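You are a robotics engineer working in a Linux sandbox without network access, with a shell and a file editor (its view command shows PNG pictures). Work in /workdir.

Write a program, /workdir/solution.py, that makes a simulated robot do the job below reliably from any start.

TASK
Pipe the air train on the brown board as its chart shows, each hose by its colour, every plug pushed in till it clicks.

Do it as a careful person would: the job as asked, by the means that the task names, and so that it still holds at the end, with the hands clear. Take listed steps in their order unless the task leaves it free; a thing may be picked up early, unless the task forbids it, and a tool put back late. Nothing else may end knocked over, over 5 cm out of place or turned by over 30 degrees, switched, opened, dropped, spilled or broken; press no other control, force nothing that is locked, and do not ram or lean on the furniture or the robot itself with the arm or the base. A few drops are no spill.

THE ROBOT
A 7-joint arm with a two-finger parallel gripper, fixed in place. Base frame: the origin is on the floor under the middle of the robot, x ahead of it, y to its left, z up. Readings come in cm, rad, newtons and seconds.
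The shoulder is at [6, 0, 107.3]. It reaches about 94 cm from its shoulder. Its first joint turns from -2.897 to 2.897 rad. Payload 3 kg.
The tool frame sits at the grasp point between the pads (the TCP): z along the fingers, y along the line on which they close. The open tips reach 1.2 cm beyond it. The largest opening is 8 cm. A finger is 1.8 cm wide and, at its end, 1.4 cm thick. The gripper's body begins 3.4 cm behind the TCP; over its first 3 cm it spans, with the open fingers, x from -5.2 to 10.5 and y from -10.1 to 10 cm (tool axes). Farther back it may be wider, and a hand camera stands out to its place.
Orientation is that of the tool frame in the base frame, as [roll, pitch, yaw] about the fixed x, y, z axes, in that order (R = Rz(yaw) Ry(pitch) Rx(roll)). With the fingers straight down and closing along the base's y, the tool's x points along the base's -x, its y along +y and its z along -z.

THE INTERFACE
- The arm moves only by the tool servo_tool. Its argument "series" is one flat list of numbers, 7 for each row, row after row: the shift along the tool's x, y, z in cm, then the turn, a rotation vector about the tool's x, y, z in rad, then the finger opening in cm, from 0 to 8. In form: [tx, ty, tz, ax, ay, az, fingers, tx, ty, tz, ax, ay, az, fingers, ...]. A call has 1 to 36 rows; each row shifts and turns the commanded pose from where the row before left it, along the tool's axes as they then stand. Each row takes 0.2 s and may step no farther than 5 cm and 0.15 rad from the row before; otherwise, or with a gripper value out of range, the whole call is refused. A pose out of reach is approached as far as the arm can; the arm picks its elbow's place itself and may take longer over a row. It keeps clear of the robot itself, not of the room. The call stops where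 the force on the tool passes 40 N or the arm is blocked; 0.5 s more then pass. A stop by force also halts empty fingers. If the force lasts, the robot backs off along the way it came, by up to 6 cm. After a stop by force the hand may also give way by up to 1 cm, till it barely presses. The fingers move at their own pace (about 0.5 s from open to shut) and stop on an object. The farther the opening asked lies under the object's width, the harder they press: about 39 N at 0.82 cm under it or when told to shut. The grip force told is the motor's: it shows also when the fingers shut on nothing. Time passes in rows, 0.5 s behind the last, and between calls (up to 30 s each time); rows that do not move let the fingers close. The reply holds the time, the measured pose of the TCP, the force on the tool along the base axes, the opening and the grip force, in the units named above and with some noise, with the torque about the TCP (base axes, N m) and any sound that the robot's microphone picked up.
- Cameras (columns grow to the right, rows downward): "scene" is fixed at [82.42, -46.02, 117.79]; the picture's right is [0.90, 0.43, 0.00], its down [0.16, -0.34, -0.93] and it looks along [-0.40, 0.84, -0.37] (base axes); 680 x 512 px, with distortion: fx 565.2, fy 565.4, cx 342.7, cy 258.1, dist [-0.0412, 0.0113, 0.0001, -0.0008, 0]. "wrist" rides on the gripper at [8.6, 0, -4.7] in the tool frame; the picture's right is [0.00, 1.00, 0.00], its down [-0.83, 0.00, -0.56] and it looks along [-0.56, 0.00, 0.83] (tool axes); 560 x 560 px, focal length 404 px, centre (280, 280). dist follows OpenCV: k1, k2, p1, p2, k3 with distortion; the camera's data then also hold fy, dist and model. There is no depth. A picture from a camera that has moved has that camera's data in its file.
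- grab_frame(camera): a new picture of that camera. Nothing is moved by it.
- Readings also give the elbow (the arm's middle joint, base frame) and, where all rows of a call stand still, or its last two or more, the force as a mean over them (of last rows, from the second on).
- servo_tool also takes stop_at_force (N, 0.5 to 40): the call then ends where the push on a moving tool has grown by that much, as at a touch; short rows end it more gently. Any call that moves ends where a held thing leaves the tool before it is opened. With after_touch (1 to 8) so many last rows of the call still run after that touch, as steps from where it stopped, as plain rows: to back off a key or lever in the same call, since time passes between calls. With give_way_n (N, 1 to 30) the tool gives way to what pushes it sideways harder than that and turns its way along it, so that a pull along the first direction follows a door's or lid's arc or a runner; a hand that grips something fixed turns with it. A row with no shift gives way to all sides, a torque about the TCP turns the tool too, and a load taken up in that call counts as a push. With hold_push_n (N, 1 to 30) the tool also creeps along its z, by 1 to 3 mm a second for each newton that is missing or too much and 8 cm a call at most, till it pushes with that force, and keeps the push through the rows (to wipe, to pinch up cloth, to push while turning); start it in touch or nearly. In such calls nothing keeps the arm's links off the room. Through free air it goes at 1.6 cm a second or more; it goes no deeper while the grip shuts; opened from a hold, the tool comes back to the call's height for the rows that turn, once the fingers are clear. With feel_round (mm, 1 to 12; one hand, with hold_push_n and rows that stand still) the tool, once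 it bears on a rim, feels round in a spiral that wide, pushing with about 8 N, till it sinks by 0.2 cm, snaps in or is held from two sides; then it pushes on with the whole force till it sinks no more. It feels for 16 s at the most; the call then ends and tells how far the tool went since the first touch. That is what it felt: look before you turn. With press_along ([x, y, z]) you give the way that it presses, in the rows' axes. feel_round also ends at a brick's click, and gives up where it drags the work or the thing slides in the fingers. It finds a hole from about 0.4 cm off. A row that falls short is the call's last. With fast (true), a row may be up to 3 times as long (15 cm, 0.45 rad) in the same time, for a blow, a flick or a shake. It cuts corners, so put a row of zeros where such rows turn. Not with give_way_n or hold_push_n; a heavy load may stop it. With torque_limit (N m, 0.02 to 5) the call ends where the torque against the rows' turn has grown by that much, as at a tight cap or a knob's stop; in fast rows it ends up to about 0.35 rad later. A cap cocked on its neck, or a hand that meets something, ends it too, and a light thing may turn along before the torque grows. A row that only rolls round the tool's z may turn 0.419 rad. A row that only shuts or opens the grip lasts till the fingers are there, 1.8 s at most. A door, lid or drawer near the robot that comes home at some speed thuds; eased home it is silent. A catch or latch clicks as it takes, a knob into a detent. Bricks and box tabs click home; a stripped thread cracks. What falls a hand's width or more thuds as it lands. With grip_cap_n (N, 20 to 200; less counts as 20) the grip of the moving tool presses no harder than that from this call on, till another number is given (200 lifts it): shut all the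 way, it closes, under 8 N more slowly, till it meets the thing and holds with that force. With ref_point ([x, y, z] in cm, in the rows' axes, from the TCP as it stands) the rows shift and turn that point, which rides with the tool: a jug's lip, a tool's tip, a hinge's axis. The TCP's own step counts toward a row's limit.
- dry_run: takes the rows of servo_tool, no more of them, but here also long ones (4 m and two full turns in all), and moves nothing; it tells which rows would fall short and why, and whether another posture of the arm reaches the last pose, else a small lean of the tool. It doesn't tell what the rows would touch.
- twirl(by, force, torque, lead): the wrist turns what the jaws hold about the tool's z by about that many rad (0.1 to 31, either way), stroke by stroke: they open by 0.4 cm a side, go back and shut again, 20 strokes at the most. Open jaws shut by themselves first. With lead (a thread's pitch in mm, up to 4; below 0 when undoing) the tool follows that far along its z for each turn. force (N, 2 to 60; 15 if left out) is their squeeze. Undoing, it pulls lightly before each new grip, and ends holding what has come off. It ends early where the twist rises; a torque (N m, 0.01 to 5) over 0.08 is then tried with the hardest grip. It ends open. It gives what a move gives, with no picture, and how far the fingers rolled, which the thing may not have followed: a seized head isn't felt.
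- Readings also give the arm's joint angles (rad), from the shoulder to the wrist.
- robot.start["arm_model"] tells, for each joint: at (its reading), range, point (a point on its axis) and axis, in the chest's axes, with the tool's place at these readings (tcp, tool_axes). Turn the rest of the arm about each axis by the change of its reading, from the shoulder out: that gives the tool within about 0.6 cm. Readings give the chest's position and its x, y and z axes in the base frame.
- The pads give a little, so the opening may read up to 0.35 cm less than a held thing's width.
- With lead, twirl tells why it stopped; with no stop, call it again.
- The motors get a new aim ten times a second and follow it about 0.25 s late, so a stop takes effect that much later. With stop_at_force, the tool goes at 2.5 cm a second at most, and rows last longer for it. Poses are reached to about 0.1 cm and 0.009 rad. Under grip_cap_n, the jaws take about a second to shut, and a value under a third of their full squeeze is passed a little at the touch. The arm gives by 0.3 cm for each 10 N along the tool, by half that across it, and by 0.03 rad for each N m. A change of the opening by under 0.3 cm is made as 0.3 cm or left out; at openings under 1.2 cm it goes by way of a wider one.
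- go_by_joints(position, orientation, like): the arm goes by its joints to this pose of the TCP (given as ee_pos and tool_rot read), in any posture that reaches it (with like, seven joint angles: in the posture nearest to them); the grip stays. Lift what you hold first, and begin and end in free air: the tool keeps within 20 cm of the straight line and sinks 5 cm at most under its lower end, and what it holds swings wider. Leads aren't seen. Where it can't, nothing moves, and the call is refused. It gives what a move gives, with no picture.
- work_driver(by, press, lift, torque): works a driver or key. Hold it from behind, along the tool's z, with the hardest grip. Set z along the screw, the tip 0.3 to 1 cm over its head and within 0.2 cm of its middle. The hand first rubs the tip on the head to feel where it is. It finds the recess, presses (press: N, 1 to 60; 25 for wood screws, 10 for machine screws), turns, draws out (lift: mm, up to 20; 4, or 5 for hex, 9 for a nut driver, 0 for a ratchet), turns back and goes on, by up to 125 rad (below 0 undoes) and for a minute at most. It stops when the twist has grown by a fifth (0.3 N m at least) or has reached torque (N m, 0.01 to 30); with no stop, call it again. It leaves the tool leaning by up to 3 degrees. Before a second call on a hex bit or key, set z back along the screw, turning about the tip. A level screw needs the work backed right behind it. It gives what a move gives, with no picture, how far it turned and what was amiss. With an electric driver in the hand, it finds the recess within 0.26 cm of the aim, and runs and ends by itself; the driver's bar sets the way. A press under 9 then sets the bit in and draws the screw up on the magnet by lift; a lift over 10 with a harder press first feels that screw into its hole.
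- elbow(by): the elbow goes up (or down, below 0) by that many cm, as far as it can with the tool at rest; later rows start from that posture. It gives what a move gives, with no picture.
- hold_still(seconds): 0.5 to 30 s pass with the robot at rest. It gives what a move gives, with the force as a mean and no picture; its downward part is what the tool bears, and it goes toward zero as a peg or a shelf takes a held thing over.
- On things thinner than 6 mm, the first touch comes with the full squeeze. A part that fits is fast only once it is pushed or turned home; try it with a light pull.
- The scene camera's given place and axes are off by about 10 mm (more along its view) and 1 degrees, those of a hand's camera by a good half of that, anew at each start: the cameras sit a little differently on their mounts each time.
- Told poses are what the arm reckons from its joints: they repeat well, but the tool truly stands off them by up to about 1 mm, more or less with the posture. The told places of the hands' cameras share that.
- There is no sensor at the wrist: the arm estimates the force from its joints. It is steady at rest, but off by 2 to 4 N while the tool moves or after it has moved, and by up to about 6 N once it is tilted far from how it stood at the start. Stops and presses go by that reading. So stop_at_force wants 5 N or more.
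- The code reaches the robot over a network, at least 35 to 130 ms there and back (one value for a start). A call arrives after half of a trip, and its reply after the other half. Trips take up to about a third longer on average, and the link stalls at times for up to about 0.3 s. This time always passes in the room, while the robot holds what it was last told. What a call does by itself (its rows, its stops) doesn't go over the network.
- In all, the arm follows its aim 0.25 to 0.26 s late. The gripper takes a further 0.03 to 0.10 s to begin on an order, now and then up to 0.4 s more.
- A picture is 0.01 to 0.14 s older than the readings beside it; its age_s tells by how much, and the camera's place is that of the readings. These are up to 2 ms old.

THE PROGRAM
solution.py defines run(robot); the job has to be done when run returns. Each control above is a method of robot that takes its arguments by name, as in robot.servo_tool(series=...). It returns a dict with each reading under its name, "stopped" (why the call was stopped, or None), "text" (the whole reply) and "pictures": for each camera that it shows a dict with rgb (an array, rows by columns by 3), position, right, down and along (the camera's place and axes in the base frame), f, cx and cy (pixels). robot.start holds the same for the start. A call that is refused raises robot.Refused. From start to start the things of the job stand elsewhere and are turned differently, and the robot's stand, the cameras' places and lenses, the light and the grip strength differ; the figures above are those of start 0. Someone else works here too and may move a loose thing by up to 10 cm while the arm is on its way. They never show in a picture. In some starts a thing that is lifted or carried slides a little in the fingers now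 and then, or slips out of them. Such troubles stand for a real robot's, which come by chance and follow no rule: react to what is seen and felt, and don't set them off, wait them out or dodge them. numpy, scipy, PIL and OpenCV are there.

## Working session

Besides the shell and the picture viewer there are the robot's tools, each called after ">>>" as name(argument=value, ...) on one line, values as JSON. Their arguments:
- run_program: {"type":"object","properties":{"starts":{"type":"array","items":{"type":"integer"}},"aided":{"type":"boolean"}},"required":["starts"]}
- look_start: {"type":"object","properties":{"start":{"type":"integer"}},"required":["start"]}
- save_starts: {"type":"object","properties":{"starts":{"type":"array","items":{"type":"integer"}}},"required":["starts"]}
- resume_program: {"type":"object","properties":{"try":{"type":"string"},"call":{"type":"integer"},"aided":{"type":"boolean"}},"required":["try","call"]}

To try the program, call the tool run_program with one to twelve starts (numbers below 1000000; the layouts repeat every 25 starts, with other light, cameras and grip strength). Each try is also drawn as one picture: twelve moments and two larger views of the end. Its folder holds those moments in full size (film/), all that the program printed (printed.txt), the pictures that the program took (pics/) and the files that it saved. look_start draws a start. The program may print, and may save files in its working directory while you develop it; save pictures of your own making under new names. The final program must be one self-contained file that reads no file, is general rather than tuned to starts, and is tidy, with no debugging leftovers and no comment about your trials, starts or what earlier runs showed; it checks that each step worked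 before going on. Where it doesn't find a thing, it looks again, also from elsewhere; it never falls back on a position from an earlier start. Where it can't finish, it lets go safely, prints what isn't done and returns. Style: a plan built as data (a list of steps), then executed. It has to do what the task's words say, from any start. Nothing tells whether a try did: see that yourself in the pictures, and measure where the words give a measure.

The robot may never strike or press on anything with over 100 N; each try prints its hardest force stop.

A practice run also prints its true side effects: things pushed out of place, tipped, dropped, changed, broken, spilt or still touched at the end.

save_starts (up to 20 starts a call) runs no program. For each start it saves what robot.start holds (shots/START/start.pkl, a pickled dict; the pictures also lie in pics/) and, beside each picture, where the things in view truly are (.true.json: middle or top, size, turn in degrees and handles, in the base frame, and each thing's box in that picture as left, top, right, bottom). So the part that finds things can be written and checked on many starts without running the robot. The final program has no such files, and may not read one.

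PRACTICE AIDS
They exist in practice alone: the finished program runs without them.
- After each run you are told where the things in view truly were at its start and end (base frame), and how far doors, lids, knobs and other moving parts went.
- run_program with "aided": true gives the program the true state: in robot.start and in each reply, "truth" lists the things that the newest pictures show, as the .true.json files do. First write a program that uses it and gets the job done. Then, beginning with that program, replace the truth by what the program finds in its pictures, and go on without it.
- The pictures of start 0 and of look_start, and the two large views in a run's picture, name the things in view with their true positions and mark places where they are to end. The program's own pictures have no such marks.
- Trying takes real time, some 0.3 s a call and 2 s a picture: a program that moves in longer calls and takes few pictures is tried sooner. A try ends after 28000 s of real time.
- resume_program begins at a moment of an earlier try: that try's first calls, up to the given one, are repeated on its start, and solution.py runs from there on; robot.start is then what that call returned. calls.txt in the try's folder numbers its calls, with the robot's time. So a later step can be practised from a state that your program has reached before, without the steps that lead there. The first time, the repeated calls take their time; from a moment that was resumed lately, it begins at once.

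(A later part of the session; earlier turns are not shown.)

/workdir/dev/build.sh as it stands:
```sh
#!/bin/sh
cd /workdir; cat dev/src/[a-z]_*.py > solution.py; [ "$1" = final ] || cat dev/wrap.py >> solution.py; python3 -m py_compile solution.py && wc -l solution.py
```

View /workdir/tmp/m.png

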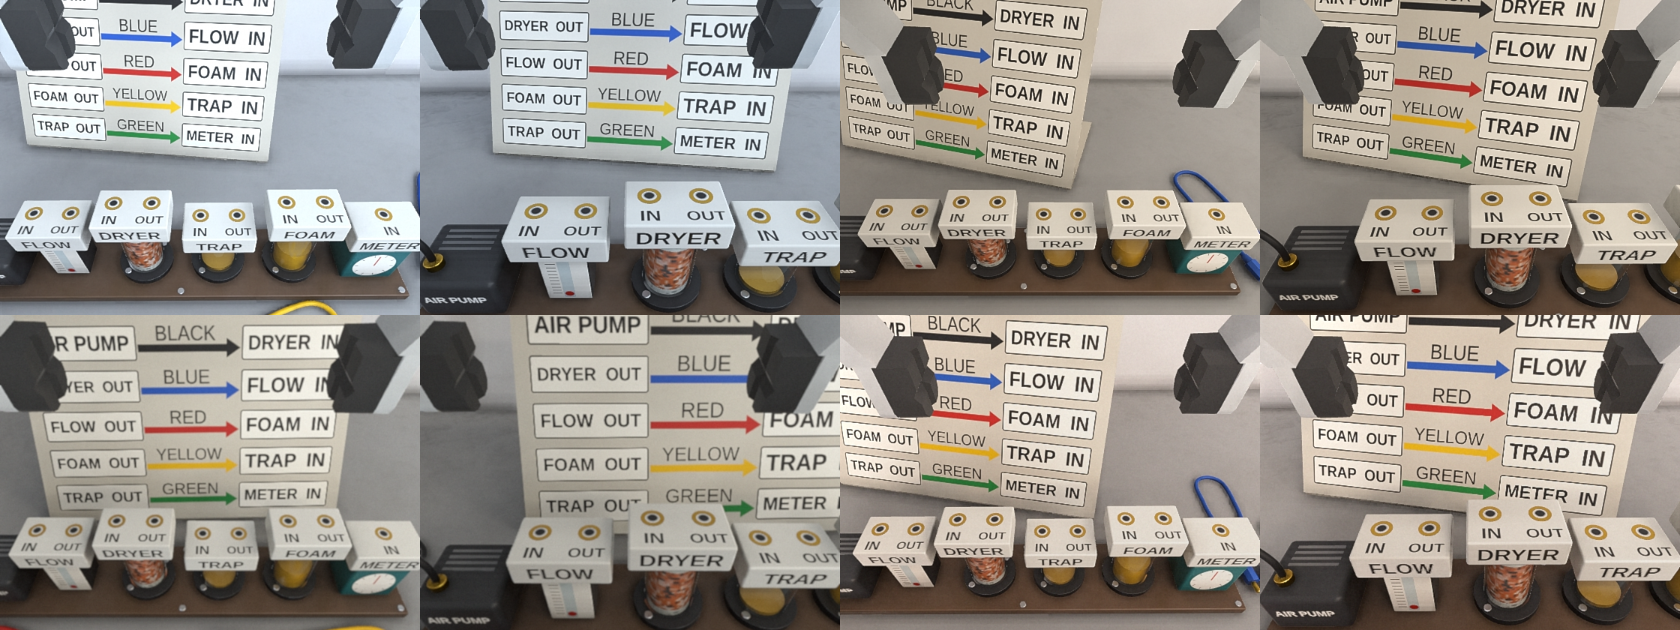

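>>> run_program(starts=[400,401,402,403,404,405,406,407,408,409,410,411], aided=false)

```text
start 400: the program ran to its end; ended at 936 s after 645 calls; force stops 0; side effects: none; picture: runs/041_start400/film.png
truly, at the start (base frame, cm): blue air hose middle [80.5, 24.2, 74.5]; blue hose plug middle [71.1, 16.7, 74.8], turned 25.0 degrees; blue hose plug middle [69.5, 22.2, 74.7], turned -93.0 degrees; red air hose middle [25.3, 37.2, 74.4]; red hose plug middle [35.7, 31.5, 74.7], turned 43.0 degrees; red hose plug middle [32.0, 28.3, 74.7], turned 42.0 degrees; yellow air hose middle [50.7, 21.1, 74.4]; yellow hose plug middle [39.4, 24.6, 74.7], turned -125.0 degrees; yellow hose plug middle [42.4, 28.4, 74.7], turned -127.0 degrees; green air hose middle [73.0, 17.6, 75.2]; green hose plug middle [72.5, 6.1, 74.8], turned -1.0 degrees; green hose plug middle [68.9, 8.0, 74.9], turned -17.0 degrees; black air hose middle [23.8, 64.0, 76.9]; black hose plug middle [12.1, 59.5, 74.7], turned -55.0 degrees
truly, at the end (base frame, cm): blue air hose middle [39.3, 47.1, 96.2]; blue hose plug middle [44.0, 41.7, 86.1], turned 93.0 degrees; blue hose plug middle [35.2, 50.5, 84.6], turned 92.0 degrees; red air hose middle [46.3, 41.3, 95.0]; red hose plug middle [53.4, 32.3, 86.1], turned 93.0 degrees; red hose plug middle [37.9, 47.8, 84.6], turned 67.0 degrees; yellow air hose middle [51.1, 34.9, 95.9]; yellow hose plug middle [56.1, 29.6, 86.1], turned 91.0 degrees; yellow hose plug middle [47.4, 38.3, 84.1], turned 94.0 degrees; green air hose middle [55.1, 30.2, 93.6]; green hose plug middle [60.9, 24.8, 84.1], turned -130.0 degrees; green hose plug middle [50.1, 35.6, 84.1], turned -179.0 degrees; black air hose middle [34.0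, 52.6, 92.7]; black hose plug middle [41.3, 44.4, 86.1], turned 51.0 degrees
red plug clicked into FOAM IN
red plug clicked into FLOW OUT
yellow plug clicked into FOAM OUT
yellow plug clicked into TRAP IN
green plug clicked into METER IN
green plug clicked into METER IN
green plug clicked into TRAP OUT
blue plug clicked into DRYER OUT
blue plug clicked into FLOW IN
black plug clicked into DRYER IN
all nine plugs are in

start 401: the program ran to its end; ended at 880 s after 578 calls; force stops 0; side effects: none; picture: runs/041_start401/film.png
truly, at the start (base frame, cm): blue air hose middle [69.4, 10.8, 74.4]; blue hose plug middle [61.3, 1.9, 74.7], turned -63.0 degrees; blue hose plug middle [59.4, 6.4, 74.7], turned -59.0 degrees; red air hose middle [20.3, 52.0, 74.4]; red hose plug middle [29.2, 44.2, 74.7], turned 31.0 degrees; red hose plug middle [24.9, 41.9, 74.7], turned 30.0 degrees; yellow air hose middle [45.7, 27.4, 74.4]; yellow hose plug middle [34.9, 30.9, 74.7], turned -118.0 degrees; yellow hose plug middle [37.3, 35.1, 74.7], turned -129.0 degrees; green air hose middle [71.6, 14.2, 74.9]; green hose plug middle [69.9, 2.1, 74.8], turned 69.0 degrees; green hose plug middle [64.1, 5.9, 74.8], turned 61.0 degrees; black air hose middle [21.0, 64.0, 76.9]; black hose plug middle [7.5, 59.9, 74.7], turned -56.0 degrees; air train chart middle [59.8, 64.2, 87.3], turned -47.0 degrees
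truly, at the end (base frame, cm): blue air hose middle [39.3, 47.2, 96.2]; blue hose plug middle [44.0, 41.7, 86.1], turned 93.0 degrees; blue hose plug middle [35.2, 50.5, 84.6], turned 89.0 degrees; red air hose middle [47.3, 41.3, 94.2]; red hose plug middle [37.9, 47.8, 84.6], turned -14.0 degrees; red hose plug middle [53.5, 32.3, 86.1], turned -4.0 degrees; yellow air hose middle [52.6, 35.3, 95.8]; yellow hose plug middle [56.1, 29.6, 86.1], turned 94.0 degrees; yellow hose plug middle [47.4, 38.3, 84.1], turned 102.0 degrees; green air hose middle [55.7, 31.5, 94.3]; green hose plug middle [60.9, 24.8, 84.1], turned 94.0 degrees; green hose plug middle [50.0, 35.6, 84.1], turned 76.0 degrees; black air hose middle [33.3, 52.5, 92.9]; black hose plug middle [41.3, 44.4, 86.1], turned 49.0 degrees
red plug clicked into FOAM IN
red plug clicked into FLOW OUT
yellow plug clicked into FOAM OUT
yellow plug clicked into TRAP IN
green plug clicked into METER IN
green plug clicked into TRAP OUT
blue plug clicked into DRYER OUT
blue plug clicked into FLOW IN
black plug clicked into DRYER IN
all nine plugs are in

start 402: the program ran to its end; ended at 927 s after 606 calls; force stops 0; side effects: none; picture: runs/041_start402/film.png
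truly, at the start (base frame, cm): blue air hose middle [84.5, 12.9, 74.4]; blue hose plug middle [74.7, 6.1, 74.7], turned -93.0 degrees; blue hose plug middle [73.5, 10.9, 74.7], turned -73.0 degrees; red air hose middle [29.4, 37.3, 74.4]; red hose plug middle [39.1, 30.6, 74.7], turned 37.0 degrees; red hose plug middle [35.1, 27.8, 74.7], turned 36.0 degrees; yellow air hose middle [52.2, 18.8, 74.4]; yellow hose plug middle [40.6, 21.1, 74.7], turned -120.0 degrees; yellow hose plug middle [43.2, 25.2, 74.7], turned -121.0 degrees; green air hose middle [73.9, 7.6, 75.2]; green hose plug middle [69.1, -1.9, 74.7], turned -41.0 degrees; green hose plug middle [65.0, 0.5, 74.7], turned -28.0 degrees; black air hose middle [29.3, 58.9, 77.0]; black hose plug middle [15.4, 59.0, 74.7], turned -58.0 degrees
truly, at the end (base frame, cm): blue air hose middle [46.8, 40.4, 96.2]; blue hose plug middle [51.0, 34.6, 86.1], turned 94.0 degrees; blue hose plug middle [42.3, 43.4, 84.6], turned 88.0 degrees; red air hose middle [54.0, 34.0, 94.5]; red hose plug middle [45.0, 40.7, 84.6], turned -11.0 degrees; red hose plug middle [60.5, 25.2, 86.1], turned -13.0 degrees; yellow air hose middle [58.3, 27.9, 95.9]; yellow hose plug middle [63.2, 22.5, 86.1], turned 93.0 degrees; yellow hose plug middle [54.5, 31.2, 84.1], turned 96.0 degrees; green air hose middle [61.8, 22.0, 93.1]; green hose plug middle [57.2, 28.5, 84.1], turned 25.0 degrees; green hose plug middle [67.9, 17.8, 84.1], turned 43.0 degrees; black air hose middle [40.9, 45.6, 92.8]; black hose plug middle [48.3, 37.4, 86.1], turned 58.0 degrees
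red plug clicked into FOAM IN
red plug clicked into FLOW OUT
yellow plug clicked into FOAM OUT
yellow plug clicked into TRAP IN
green plug clicked into METER IN
green plug clicked into TRAP OUT
blue plug clicked into DRYER OUT
blue plug clicked into FLOW IN
black plug clicked into DRYER IN
all nine plugs are in

start 403: the program ran to its end; ended at 901 s after 627 calls; force stops 1, the hardest at 40 N; side effects: none; picture: runs/041_start403/film.png
truly, at the start (base frame, cm): blue air hose middle [65.6, 38.8, 74.4]; blue hose plug middle [62.1, 27.5, 74.7], turned -35.0 degrees; blue hose plug middle [58.3, 30.4, 74.7], turned -37.0 degrees; red air hose middle [14.6, 56.4, 74.4]; red hose plug middle [25.5, 51.7, 74.7], turned 49.0 degrees; red hose plug middle [22.2, 48.2, 74.7], turned 48.0 degrees; yellow air hose middle [41.3, 31.8, 74.4]; yellow hose plug middle [31.4, 38.4, 74.7], turned -142.0 degrees; yellow hose plug middle [35.4, 41.2, 74.7], turned -143.0 degrees; green air hose middle [65.7, 25.7, 74.4]; green hose plug middle [59.7, 15.5, 74.7], turned -49.0 degrees; green hose plug middle [56.6, 19.3, 74.7], turned -50.0 degrees; black air hose middle [14.8, 77.1, 76.9]; black hose plug middle [2.7, 70.7, 74.7], turned -57.0 degrees
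truly, at the end (base frame, cm): blue air hose middle [32.0, 61.1, 96.2]; blue hose plug middle [36.9, 55.9, 86.1], turned 94.0 degrees; blue hose plug middle [28.1, 64.6, 84.6], turned 89.0 degrees; red air hose middle [39.9, 55.9, 94.4]; red hose plug middle [46.4, 46.4, 86.1], turned 96.0 degrees; red hose plug middle [30.8, 61.9, 84.6], turned 88.0 degrees; yellow air hose middle [44.0, 49.1, 95.9]; yellow hose plug middle [49.1, 43.7, 86.1], turned 95.0 degrees; yellow hose plug middle [40.3, 52.5, 84.1], turned 94.0 degrees; green air hose middle [48.3, 44.9, 94.2]; green hose plug middle [53.8, 39.0, 84.1], turned 95.0 degrees; green hose plug middle [42.9, 49.8, 84.1], turned 79.0 degrees; black air hose middle [23.4, 64.8, 91.8]; black hose plug middle [34.2, 58.6, 86.1], turned 47.0 degrees
red plug clicked into FOAM IN
pipe the red hose: the open hand stopped short of its grasp
red plug clicked into FLOW OUT
yellow plug clicked into FOAM OUT
yellow plug clicked into TRAP IN
green plug clicked into METER IN
green plug clicked into TRAP OUT
blue plug clicked into DRYER OUT
blue plug clicked into FLOW IN
black plug clicked into DRYER IN
all nine plugs are in

start 404: the program ran to its end; ended at 1228 s after 811 calls; force stops 1, the hardest at 40 N; side effects: none; picture: runs/041_start404/film.png
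truly, at the start (base frame, cm): blue air hose middle [66.5, 9.2, 74.6]; blue hose plug middle [56.6, 2.5, 74.8], turned -49.0 degrees; blue hose plug middle [55.7, 7.5, 74.8], turned -68.0 degrees; red air hose middle [21.4, 43.4, 74.4]; red hose plug middle [28.2, 33.5, 74.7], turned 5.0 degrees; red hose plug middle [23.4, 32.7, 74.7], turned 10.0 degrees; yellow air hose middle [44.5, 21.1, 74.4]; yellow hose plug middle [33.5, 25.2, 74.7], turned -129.0 degrees; yellow hose plug middle [36.5, 29.0, 74.7], turned -133.0 degrees; green air hose middle [70.6, 2.4, 75.0]; green hose plug middle [68.4, -8.6, 75.0], turned 154.0 degrees; green hose plug middle [66.6, -7.6, 74.8], turned 159.0 degrees; black air hose middle [18.2, 59.2, 76.9]; black hose plug middle [5.2, 53.3, 74.7], turned -68.0 degrees; air train chart middle [49.0, 56.8, 87.3], turned -37.0 degrees
truly, at the end (base frame, cm): blue air hose middle [38.9, 40.6, 89.4]; blue hose plug middle [40.5, 38.2, 86.1], turned 46.0 degrees; blue hose plug middle [31.7, 46.9, 84.6], turned -146.0 degrees; red air hose middle [43.3, 37.6, 94.4]; red hose plug middle [34.4, 44.3, 84.6], turned -13.0 degrees; red hose plug middle [49.9, 28.7, 86.1], turned -1.0 degrees; yellow air hose middle [48.5, 32.0, 95.8]; yellow hose plug middle [52.6, 26.0, 86.1], turned 93.0 degrees; yellow hose plug middle [43.8, 34.8, 84.1], turned 93.0 degrees; green air hose middle [52.4, 27.6, 94.7]; green hose plug middle [57.3, 21.3, 84.1], turned 25.0 degrees; green hose plug middle [46.5, 32.1, 84.1], turned -4.0 degrees; black air hose middle [27.3, 47.6, 92.2]; black hose plug middle [37.7, 40.9, 86.1], turned 55.0 degrees
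red plug clicked into FOAM IN
red plug clicked into FLOW OUT
yellow plug clicked into FOAM OUT
yellow plug clicked into TRAP IN
blue plug clicked into DRYER OUT
blue plug clicked into FLOW IN
pipe the green hose: the green hose is no longer where it was
green plug clicked into METER IN
green plug clicked into METER IN
green plug clicked into TRAP OUT
black plug clicked into DRYER IN
all nine plugs are in

start 405: the program ran to its end; ended at 991 s after 668 calls; force stops 0; side effects: none; picture: runs/041_start405/film.png
truly, at the start (base frame, cm): blue air hose middle [78.7, 26.3, 74.4]; blue hose plug middle [75.9, 14.7, 74.7], turned -32.0 degrees; blue hose plug middle [71.9, 17.5, 74.7], turned -33.0 degrees; red air hose middle [31.1, 41.6, 74.4]; red hose plug middle [40.3, 34.1, 74.7], turned 33.0 degrees; red hose plug middle [36.1, 31.6, 74.7], turned 32.0 degrees; yellow air hose middle [53.4, 14.4, 74.4]; yellow hose plug middle [46.1, 23.7, 74.7], turned -163.0 degrees; yellow hose plug middle [50.7, 25.1, 74.7], turned -162.0 degrees; green air hose middle [84.4, 13.2, 74.4]; green hose plug middle [81.2, 1.8, 74.7], turned -34.0 degrees; green hose plug middle [77.3, 4.7, 74.7], turned -35.0 degrees; black air hose middle [29.4, 65.0, 76.9]; black hose plug middle [15.2, 63.6, 74.7], turned -67.0 degrees
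truly, at the end (base frame, cm): blue air hose middle [46.5, 47.1, 96.1]; blue hose plug middle [51.0, 41.7, 86.1], turned 137.0 degrees; blue hose plug middle [42.3, 50.5, 84.6], turned 44.0 degrees; red air hose middle [54.1, 41.8, 94.6]; red hose plug middle [60.5, 32.3, 86.1], turned 104.0 degrees; red hose plug middle [45.0, 47.8, 84.6], turned 72.0 degrees; yellow air hose middle [58.2, 35.0, 95.9]; yellow hose plug middle [63.2, 29.6, 86.1], turned 95.0 degrees; yellow hose plug middle [54.4, 38.3, 84.1], turned 92.0 degrees; green air hose middle [62.3, 29.7, 94.0]; green hose plug middle [67.9, 24.8, 84.1], turned 94.0 degrees; green hose plug middle [57.1, 35.6, 84.1], turned 15.0 degrees; black air hose middle [41.3, 53.1, 92.6]; black hose plug middle [48.3, 44.4, 86.1], turned 48.0 degrees
red plug clicked into FOAM IN
red plug clicked into FLOW OUT
yellow plug clicked into FOAM OUT
yellow plug clicked into TRAP IN
green plug clicked into METER IN
green plug clicked into TRAP OUT
blue plug clicked into DRYER OUT
blue plug clicked into DRYER OUT
pipe the blue hose: the open hand stopped short of its grasp
blue plug clicked into FLOW IN
black plug clicked into DRYER IN
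all nine plugs are in

start 406: the program ran to its end; ended at 1119 s after 720 calls; force stops 0; side effects: none; picture: runs/041_start406/film.png
truly, at the start (base frame, cm): blue air hose middle [75.1, 15.5, 74.4]; blue hose plug middle [72.6, 4.6, 74.8], turned -95.0 degrees; blue hose plug middle [68.2, 6.4, 74.8], turned -101.0 degrees; red air hose middle [31.5, 33.8, 74.4]; red hose plug middle [40.8, 26.4, 74.7], turned 34.0 degrees; red hose plug middle [36.6, 23.9, 74.7], turned 32.0 degrees; yellow air hose middle [62.5, 7.6, 74.4]; yellow hose plug middle [53.1, 13.1, 74.7], turned -122.0 degrees; yellow hose plug middle [56.0, 17.1, 74.7], turned 116.0 degrees; green air hose middle [79.1, 7.6, 74.4]; green hose plug middle [80.1, -4.2, 74.7], turned -14.0 degrees; green hose plug middle [75.4, -2.8, 74.7], turned -13.0 degrees; black air hose middle [30.1, 56.8, 76.9]; black hose plug middle [18.0, 52.1, 74.7], turned -56.0 degrees; air train chart middle [58.4, 57.4, 87.3], turned -46.0 degrees
truly, at the end (base frame, cm): blue air hose middle [45.9, 38.9, 95.5]; blue hose plug middle [42.3, 43.4, 84.6], turned 2.0 degrees; blue hose plug middle [51.0, 34.7, 86.1], turned 1.0 degrees; red air hose middle [53.6, 34.1, 95.0]; red hose plug middle [60.5, 25.2, 86.1], turned 93.0 degrees; red hose plug middle [45.0, 40.7, 84.6], turned 77.0 degrees; yellow air hose middle [58.4, 27.7, 94.7]; yellow hose plug middle [54.5, 31.2, 84.1], turned 55.0 degrees; yellow hose plug middle [63.2, 22.5, 86.1], turned 45.0 degrees; green air hose middle [62.5, 24.0, 94.6]; green hose plug middle [67.9, 17.8, 84.1], turned 137.0 degrees; green hose plug middle [57.1, 28.5, 84.1], turned 90.0 degrees; black air hose middle [39.9, 44.6, 92.9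]; black hose plug middle [48.3, 37.4, 86.1], turned 50.0 degrees
red plug clicked into FOAM IN
red plug clicked into FLOW OUT
yellow plug clicked into FOAM OUT
yellow plug clicked into TRAP IN
green plug clicked into METER IN
green plug clicked into METER IN
green plug clicked into TRAP OUT
blue plug clicked into DRYER OUT
blue plug clicked into FLOW IN
black plug clicked into DRYER IN
all nine plugs are in

start 407: the program ran to its end; ended at 1142 s after 781 calls; force stops 2, the hardest at 40 N; side effects: none; picture: runs/041_start407/film.png
truly, at the start (base frame, cm): blue air hose middle [80.5, 16.8, 74.6]; blue hose plug middle [71.3, 9.3, 74.8], turned 28.0 degrees; blue hose plug middle [70.0, 13.6, 74.8], turned 29.0 degrees; red air hose middle [28.3, 45.0, 74.4]; red hose plug middle [35.8, 35.5, 74.7], turned 3.0 degrees; red hose plug middle [31.0, 34.9, 74.7], turned 8.0 degrees; yellow air hose middle [45.5, 18.4, 74.4]; yellow hose plug middle [35.9, 25.4, 74.7], turned -145.0 degrees; yellow hose plug middle [40.0, 28.1, 74.7], turned -145.0 degrees; green air hose middle [77.5, 12.0, 74.7]; green hose plug middle [77.3, 0.2, 74.8], turned -11.0 degrees; green hose plug middle [72.4, 2.0, 74.8], turned -17.0 degrees; black air hose middle [24.3, 60.5, 77.0]; black hose plug middle [10.2, 56.8, 74.7], turned -59.0 degrees
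truly, at the end (base frame, cm): blue air hose middle [42.4, 43.3, 96.2]; blue hose plug middle [47.5, 38.2, 86.1], turned 96.0 degrees; blue hose plug middle [38.7, 46.9, 84.6], turned 101.0 degrees; red air hose middle [49.1, 38.0, 94.8]; red hose plug middle [57.0, 28.8, 86.1], turned 89.0 degrees; red hose plug middle [41.5, 44.3, 84.6], turned 87.0 degrees; yellow air hose middle [53.9, 30.6, 95.4]; yellow hose plug middle [59.6, 26.0, 86.1], turned 165.0 degrees; yellow hose plug middle [50.9, 34.8, 84.1], turned 175.0 degrees; green air hose middle [59.5, 27.0, 93.8]; green hose plug middle [53.6, 32.1, 84.1], turned 1.0 degrees; green hose plug middle [64.4, 21.3, 84.1], turned 47.0 degrees; black air hose middle [36.2, 48.6, 93.0]; black hose plug middle [44.8, 40.9, 86.1], turned 51.0 degrees
red plug clicked into FOAM IN
red plug clicked into FLOW OUT
yellow plug clicked into FOAM OUT
yellow plug clicked into FOAM OUT
yellow plug clicked into FOAM OUT
yellow plug clicked into TRAP IN
pipe the blue hose: the blue plug is no longer where it was
blue plug clicked into DRYER OUT
blue plug clicked into FLOW IN
pipe the green hose: the green plug is no longer where it was
green plug clicked into METER IN
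green plug clicked into TRAP OUT
pipe the black hose: the open hand stopped short of its grasp
black plug clicked into DRYER IN
all nine plugs are in

start 408: the program ran to its end; ended at 903 s after 623 calls; force stops 0; side effects: none; picture: runs/041_start408/film.png
truly, at the start (base frame, cm): blue air hose middle [60.2, 15.4, 74.5]; blue hose plug middle [48.4, 14.6, 74.8], turned 12.0 degrees; blue hose plug middle [50.0, 12.1, 74.8], turned 5.0 degrees; red air hose middle [20.0, 43.9, 74.4]; red hose plug middle [30.8, 39.1, 74.7], turned 48.0 degrees; red hose plug middle [27.4, 35.6, 74.7], turned 47.0 degrees; yellow air hose middle [47.5, 23.6, 74.4]; yellow hose plug middle [37.7, 30.3, 74.7], turned -143.0 degrees; yellow hose plug middle [41.6, 33.1, 74.7], turned -144.0 degrees; green air hose middle [70.1, 11.8, 74.4]; green hose plug middle [67.6, 0.5, 74.7], turned -32.0 degrees; green hose plug middle [65.8, 1.9, 74.7], turned -20.0 degrees; black air hose middle [21.4, 64.3, 76.9]; black hose plug middle [7.1, 61.5, 74.7], turned -65.0 degrees
truly, at the end (base frame, cm): blue air hose middle [39.5, 46.2, 96.3]; blue hose plug middle [35.2, 50.5, 84.6], turned -94.0 degrees; blue hose plug middle [44.0, 41.7, 86.1], turned -105.0 degrees; red air hose middle [45.9, 41.1, 95.1]; red hose plug middle [53.4, 32.3, 86.1], turned 95.0 degrees; red hose plug middle [37.9, 47.8, 84.6], turned 80.0 degrees; yellow air hose middle [51.1, 34.9, 95.9]; yellow hose plug middle [56.1, 29.6, 86.1], turned 93.0 degrees; yellow hose plug middle [47.4, 38.3, 84.1], turned 91.0 degrees; green air hose middle [55.5, 30.9, 94.7]; green hose plug middle [60.9, 24.8, 84.1], turned 94.0 degrees; green hose plug middle [50.1, 35.6, 84.1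], turned 88.0 degrees; black air hose middle [33.3, 52.3, 93.0]; black hose plug middle [41.3, 44.4, 86.1], turned 49.0 degrees
red plug clicked into FOAM IN
red plug clicked into FLOW OUT
yellow plug clicked into FOAM OUT
yellow plug clicked into TRAP IN
green plug clicked into METER IN
green plug clicked into TRAP OUT
blue plug clicked into DRYER OUT
blue plug clicked into FLOW IN
black plug clicked into DRYER IN
all nine plugs are in

start 409: the program ran to its end; ended at 801 s after 554 calls; force stops 0; side effects: none; picture: runs/041_start409/film.png
truly, at the start (base frame, cm): blue air hose middle [70.8, 9.1, 74.4]; blue hose plug middle [61.9, 1.2, 74.7], turned -66.0 degrees; blue hose plug middle [60.2, 5.7, 74.7], turned -68.0 degrees; red air hose middle [26.1, 36.3, 74.4]; red hose plug middle [36.7, 31.0, 74.7], turned 45.0 degrees; red hose plug middle [33.1, 27.7, 74.7], turned 44.0 degrees; yellow air hose middle [47.5, 15.4, 74.4]; yellow hose plug middle [38.1, 22.7, 74.7], turned -146.0 degrees; yellow hose plug middle [42.2, 25.2, 74.7], turned -147.0 degrees; green air hose middle [81.5, 6.6, 74.4]; green hose plug middle [72.8, -1.4, 74.7], turned -66.0 degrees; green hose plug middle [71.0, 3.1, 74.7], turned -66.0 degrees; black air hose middle [25.2, 60.7, 76.9]; black hose plug middle [11.8, 57.0, 74.7], turned -57.0 degrees; air train chart middle [58.1, 54.1, 87.3], turned -37.0 degrees
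truly, at the end (base frame, cm): blue air hose middle [43.0, 43.8, 96.2]; blue hose plug middle [47.5, 38.2, 86.1], turned 94.0 degrees; blue hose plug middle [38.7, 46.9, 84.6], turned 95.0 degrees; red air hose middle [50.7, 38.1, 94.6]; red hose plug middle [57.0, 28.7, 86.1], turned 96.0 degrees; red hose plug middle [41.5, 44.2, 84.6], turned 76.0 degrees; yellow air hose middle [54.6, 31.4, 95.9]; yellow hose plug middle [59.7, 26.0, 86.1], turned 94.0 degrees; yellow hose plug middle [50.9, 34.8, 84.1], turned 95.0 degrees; green air hose middle [59.1, 27.9, 94.2]; green hose plug middle [64.4, 21.3, 84.1], turned 95.0 degrees; green hose plug middle [53.6, 32.1, 84.1], turned 75.0 degrees; black air hose middle [37.1, 49.0, 92.9]; black hose plug middle [44.8, 40.9, 86.1], turned 48.0 degrees
red plug clicked into FOAM IN
red plug clicked into FLOW OUT
yellow plug clicked into FOAM OUT
yellow plug clicked into TRAP IN
green plug clicked into METER IN
green plug clicked into TRAP OUT
blue plug clicked into DRYER OUT
blue plug clicked into FLOW IN
black plug clicked into DRYER IN
all nine plugs are in

start 410: the program ran to its end; ended at 1098 s after 714 calls; force stops 0; side effects: none; picture: runs/041_start410/film.png
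truly, at the start (base frame, cm): blue air hose middle [69.2, 18.7, 74.4]; blue hose plug middle [61.9, 9.4, 74.7], turned -57.0 degrees; blue hose plug middle [59.4, 13.6, 74.8], turned -158.0 degrees; red air hose middle [21.3, 40.1, 74.4]; red hose plug middle [31.3, 33.8, 74.7], turned 40.0 degrees; red hose plug middle [27.4, 30.8, 74.7], turned 39.0 degrees; yellow air hose middle [51.2, 14.7, 74.4]; yellow hose plug middle [40.7, 17.6, 74.7], turned -108.0 degrees; yellow hose plug middle [42.5, 22.2, 74.7], turned -149.0 degrees; green air hose middle [66.5, 7.6, 74.4]; green hose plug middle [61.5, -3.2, 74.7], turned -44.0 degrees; green hose plug middle [58.1, 0.3, 74.7], turned -45.0 degrees; black air hose middle [18.7, 60.8, 76.9]; black hose plug middle [4.9, 57.9, 74.7], turned -66.0 degrees
truly, at the end (base frame, cm): blue air hose middle [35.9, 43.8, 96.2]; blue hose plug middle [40.4, 38.2, 86.1], turned 94.0 degrees; blue hose plug middle [31.7, 46.9, 84.6], turned 86.0 degrees; red air hose middle [43.7, 38.1, 94.2]; red hose plug middle [34.4, 44.3, 84.6], turned -42.0 degrees; red hose plug middle [49.9, 28.7, 86.1], turned -40.0 degrees; yellow air hose middle [48.6, 32.0, 94.6]; yellow hose plug middle [43.9, 34.8, 84.1], turned 55.0 degrees; yellow hose plug middle [52.6, 26.0, 86.1], turned 45.0 degrees; green air hose middle [52.1, 28.1, 94.3]; green hose plug middle [57.3, 21.3, 84.1], turned 94.0 degrees; green hose plug middle [46.5, 32.1, 84.1], turned 78.0 degrees; black air hose middle [30.1, 49.1, 92.8]; black hose plug middle [37.7, 40.9, 86.1], turned 48.0 degrees
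red plug clicked into FOAM IN
red plug clicked into FOAM IN
red plug clicked into FLOW OUT
yellow plug clicked into FOAM OUT
yellow plug clicked into TRAP IN
green plug clicked into METER IN
green plug clicked into TRAP OUT
blue plug clicked into DRYER OUT
blue plug clicked into FLOW IN
black plug clicked into DRYER IN
all nine plugs are in

start 411: the program ran to its end; ended at 1018 s after 694 calls; force stops 0; side effects: none; picture: runs/041_start411/film.png
truly, at the start (base frame, cm): blue air hose middle [67.1, 16.5, 74.4]; blue hose plug middle [59.6, 7.3, 74.7], turned -57.0 degrees; blue hose plug middle [57.2, 11.5, 74.7], turned -59.0 degrees; red air hose middle [20.2, 43.7, 74.4]; red hose plug middle [29.8, 36.8, 74.7], turned 36.0 degrees; red hose plug middle [25.7, 34.1, 74.7], turned 35.0 degrees; yellow air hose middle [44.2, 21.6, 74.4]; yellow hose plug middle [33.3, 25.5, 74.7], turned -125.0 degrees; yellow hose plug middle [36.2, 29.5, 74.7], turned -131.0 degrees; green air hose middle [81.5, 16.2, 74.4]; green hose plug middle [74.2, 6.9, 74.7], turned -56.0 degrees; green hose plug middle [71.7, 11.0, 74.7], turned -57.0 degrees; black air hose middle [18.0, 62.4, 77.0]; black hose plug middle [4.1, 61.9, 74.7], turned -52.0 degrees
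truly, at the end (base frame, cm): blue air hose middle [36.7, 44.4, 96.0]; blue hose plug middle [40.4, 38.2, 86.1], turned 92.0 degrees; blue hose plug middle [31.7, 46.9, 84.6], turned 82.0 degrees; red air hose middle [43.6, 38.0, 94.4]; red hose plug middle [34.4, 44.3, 84.6], turned -44.0 degrees; red hose plug middle [49.9, 28.7, 86.1], turned -42.0 degrees; yellow air hose middle [48.4, 31.6, 95.9]; yellow hose plug middle [52.6, 26.0, 86.1], turned 93.0 degrees; yellow hose plug middle [43.8, 34.8, 84.1], turned 105.0 degrees; green air hose middle [52.1, 27.8, 94.2]; green hose plug middle [57.3, 21.3, 84.1], turned 95.0 degrees; green hose plug middle [46.5, 32.1, 84.1], turned 82.0 degrees; black air hose middle [30.7, 49.2, 92.8]; black hose plug middle [37.7, 40.9, 86.1], turned 50.0 degrees
red plug clicked into FOAM IN
red plug clicked into FOAM IN
red plug clicked into FLOW OUT
yellow plug clicked into FOAM OUT
yellow plug clicked into TRAP IN
green plug clicked into METER IN
green plug clicked into TRAP OUT
blue plug clicked into DRYER OUT
blue plug clicked into FLOW IN
black plug clicked into DRYER IN
all nine plugs are in
```

View /workdir/runs/041_start404/film.png

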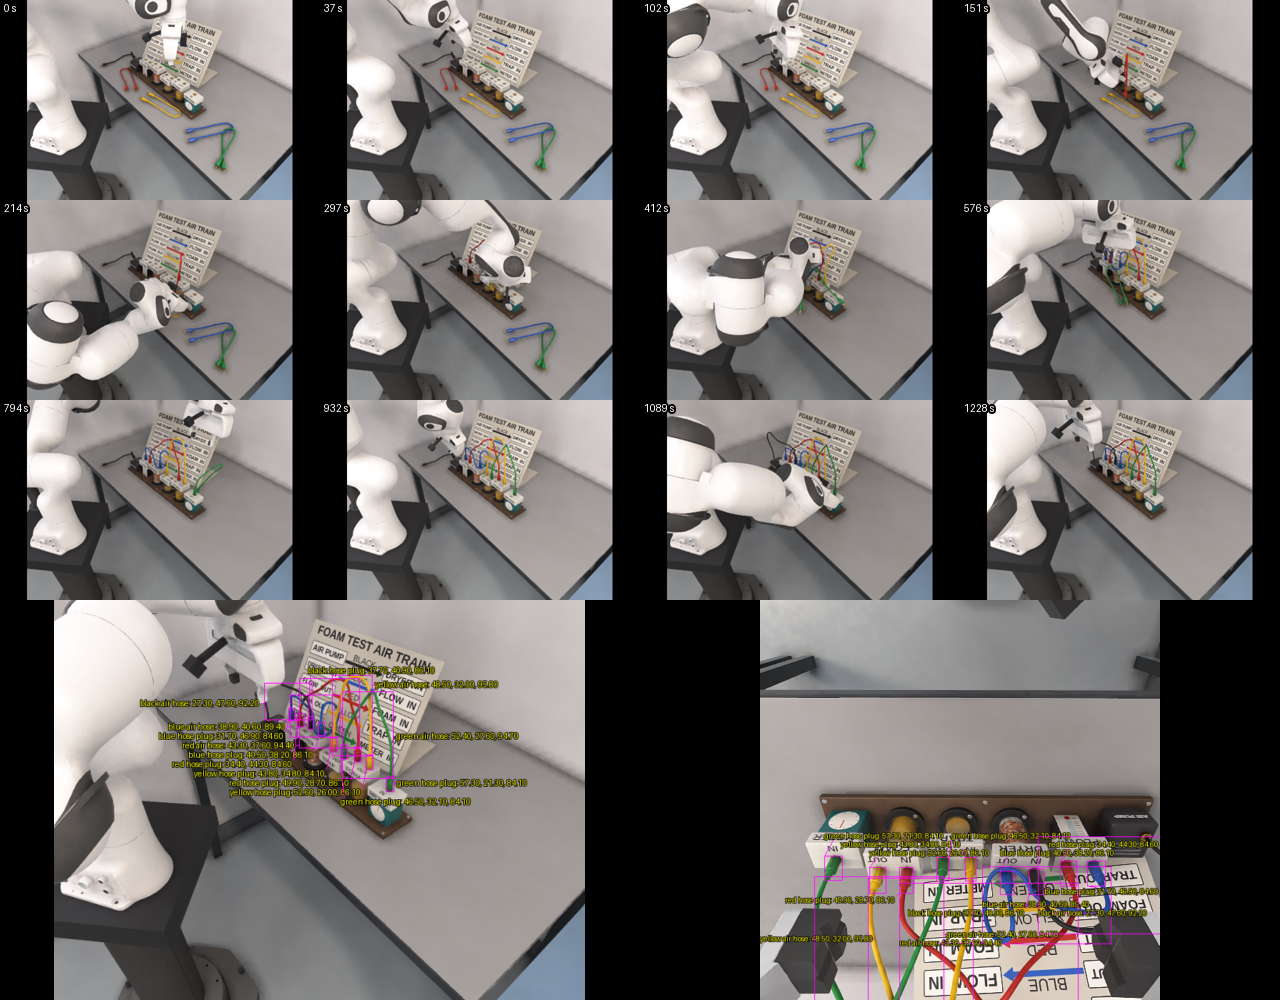

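```bash
cd /workdir; ls runs/041_start404 runs/041_start404/film; head -5 runs/041_start404/calls.txt | cut -c1-250; for s in 403 404 407; do echo == $s; grep -n -i "limit\|40 N" runs/041_start$s/calls.txt | cut -c1-260; done
```

```text
runs/041_start404:
calls.txt
film
film.png
pics
printed.txt
solution.py

runs/041_start404/film:
00_0s.png
01_37s.png
02_102s.png
03_151s.png
04_214s.png
05_297s.png
06_412s.png
07_576s.png
08_794s.png
09_932s.png
10_1089s.png
11_1228s.png
1 1.9 s go_by_joints
2 3.1 s hold_still
3 3.2 s grab_frame
4 5.0 s go_by_joints
5 6.2 s hold_still
== 403
== 404
== 407
```

```bash
cd /workdir && cat > tmp/ends.py <<'E'
import cv2,numpy as np,glob,sys,os
ims=[]
for d in sorted(glob.glob('/workdir/runs/%s_*'%sys.argv[1])):
    F=sorted(glob.glob(d+'/pics/*_wrist.png'),key=lambda f:int(os.path.basename(f).split('_')[0]))
    x=cv2.resize(cv2.imread(F[-3])[::-1,::-1][:470],None,fx=0.8,fy=0.8,interpolation=cv2.INTER_AREA); cv2.putText(x,d.split('start')[1],(3,360),0,0.8,(0,0,255),2); ims.append(x)
while len(ims)%4: ims.append(ims[0]*0)
cv2.imwrite('/workdir/tmp/m.png',np.vstack([np.hstack(ims[i:i+4]) for i in range(0,len(ims),4)]))
E
python tmp/ends.py 041; awk '{print $4}' runs/041_start404/calls.txt | sort | uniq -c; grep -v "s [a-z_]*$" runs/041_start404/calls.txt | head -5
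```

```text
    326 go_by_joints
    135 grab_frame
    135 hold_still
    208 servo_tool
```

View /workdir/tmp/m.png

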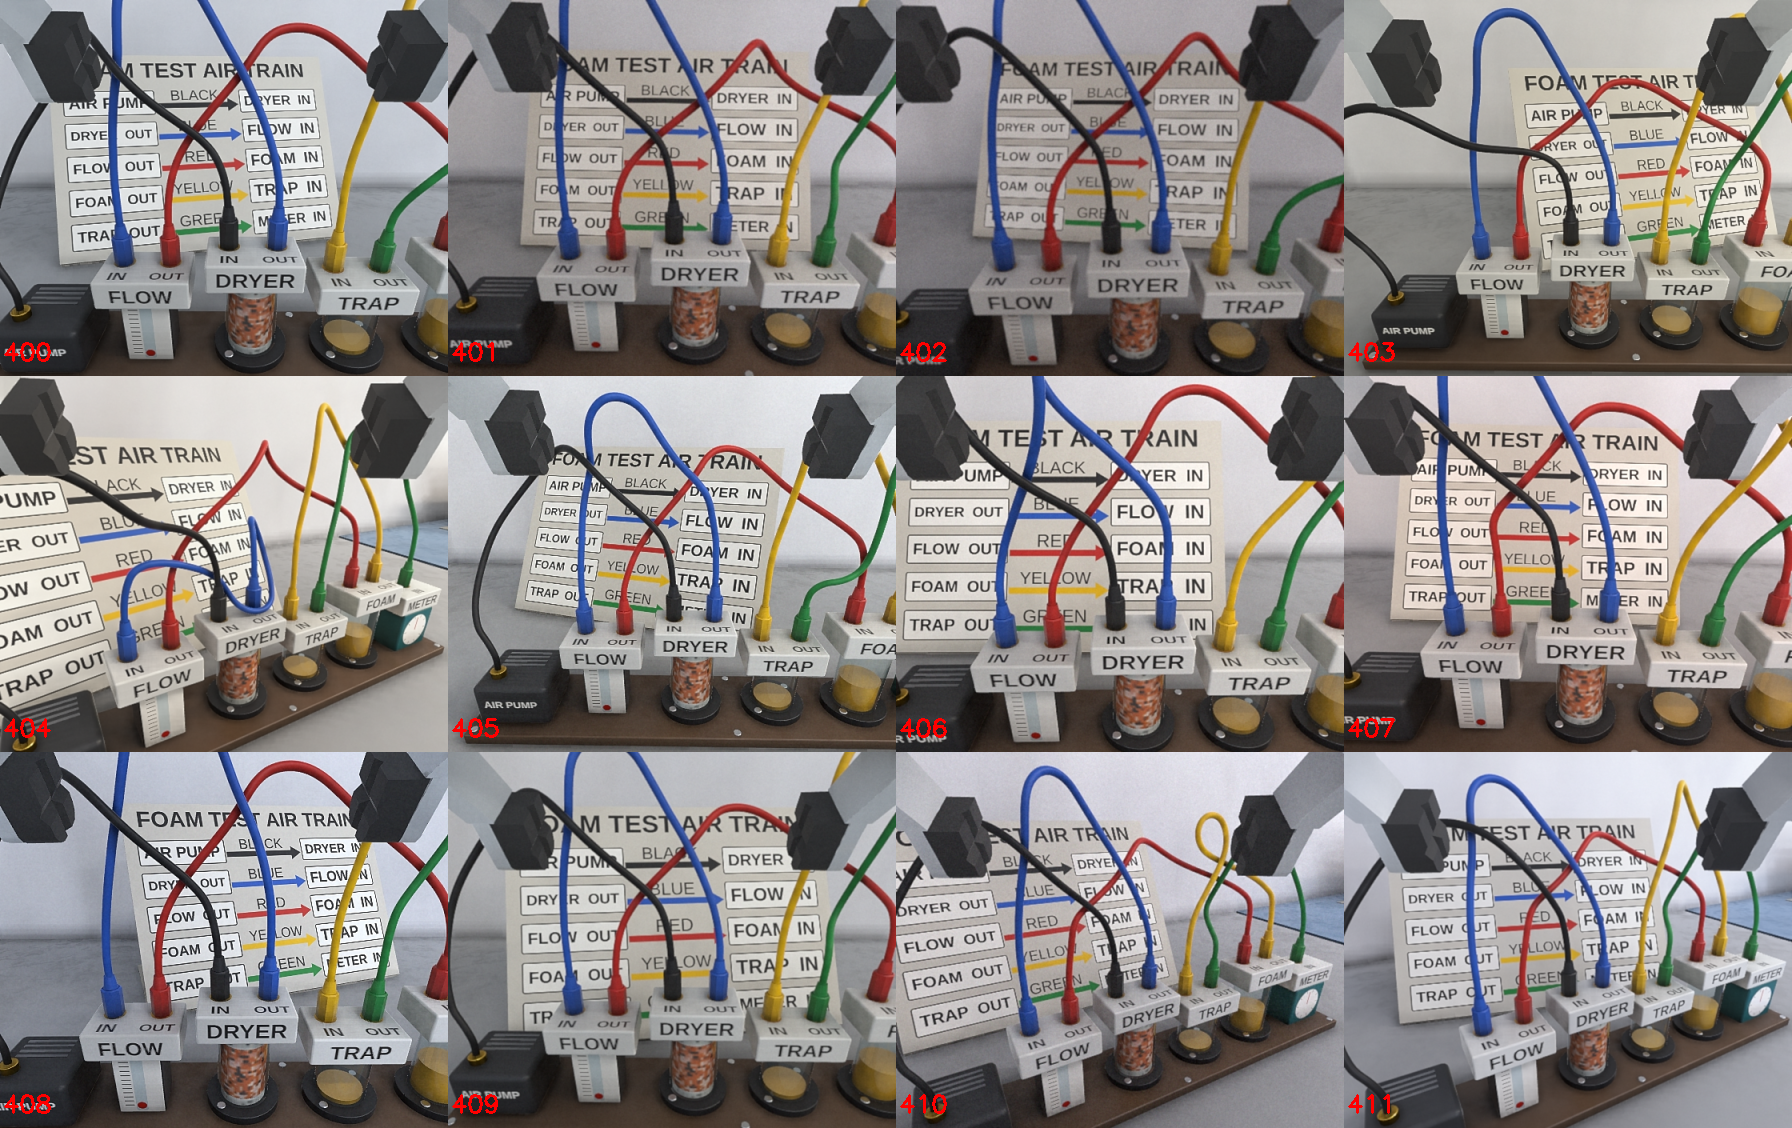

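```bash
cd /workdir && dev/build.sh
```

```text
2060 solution.py
```

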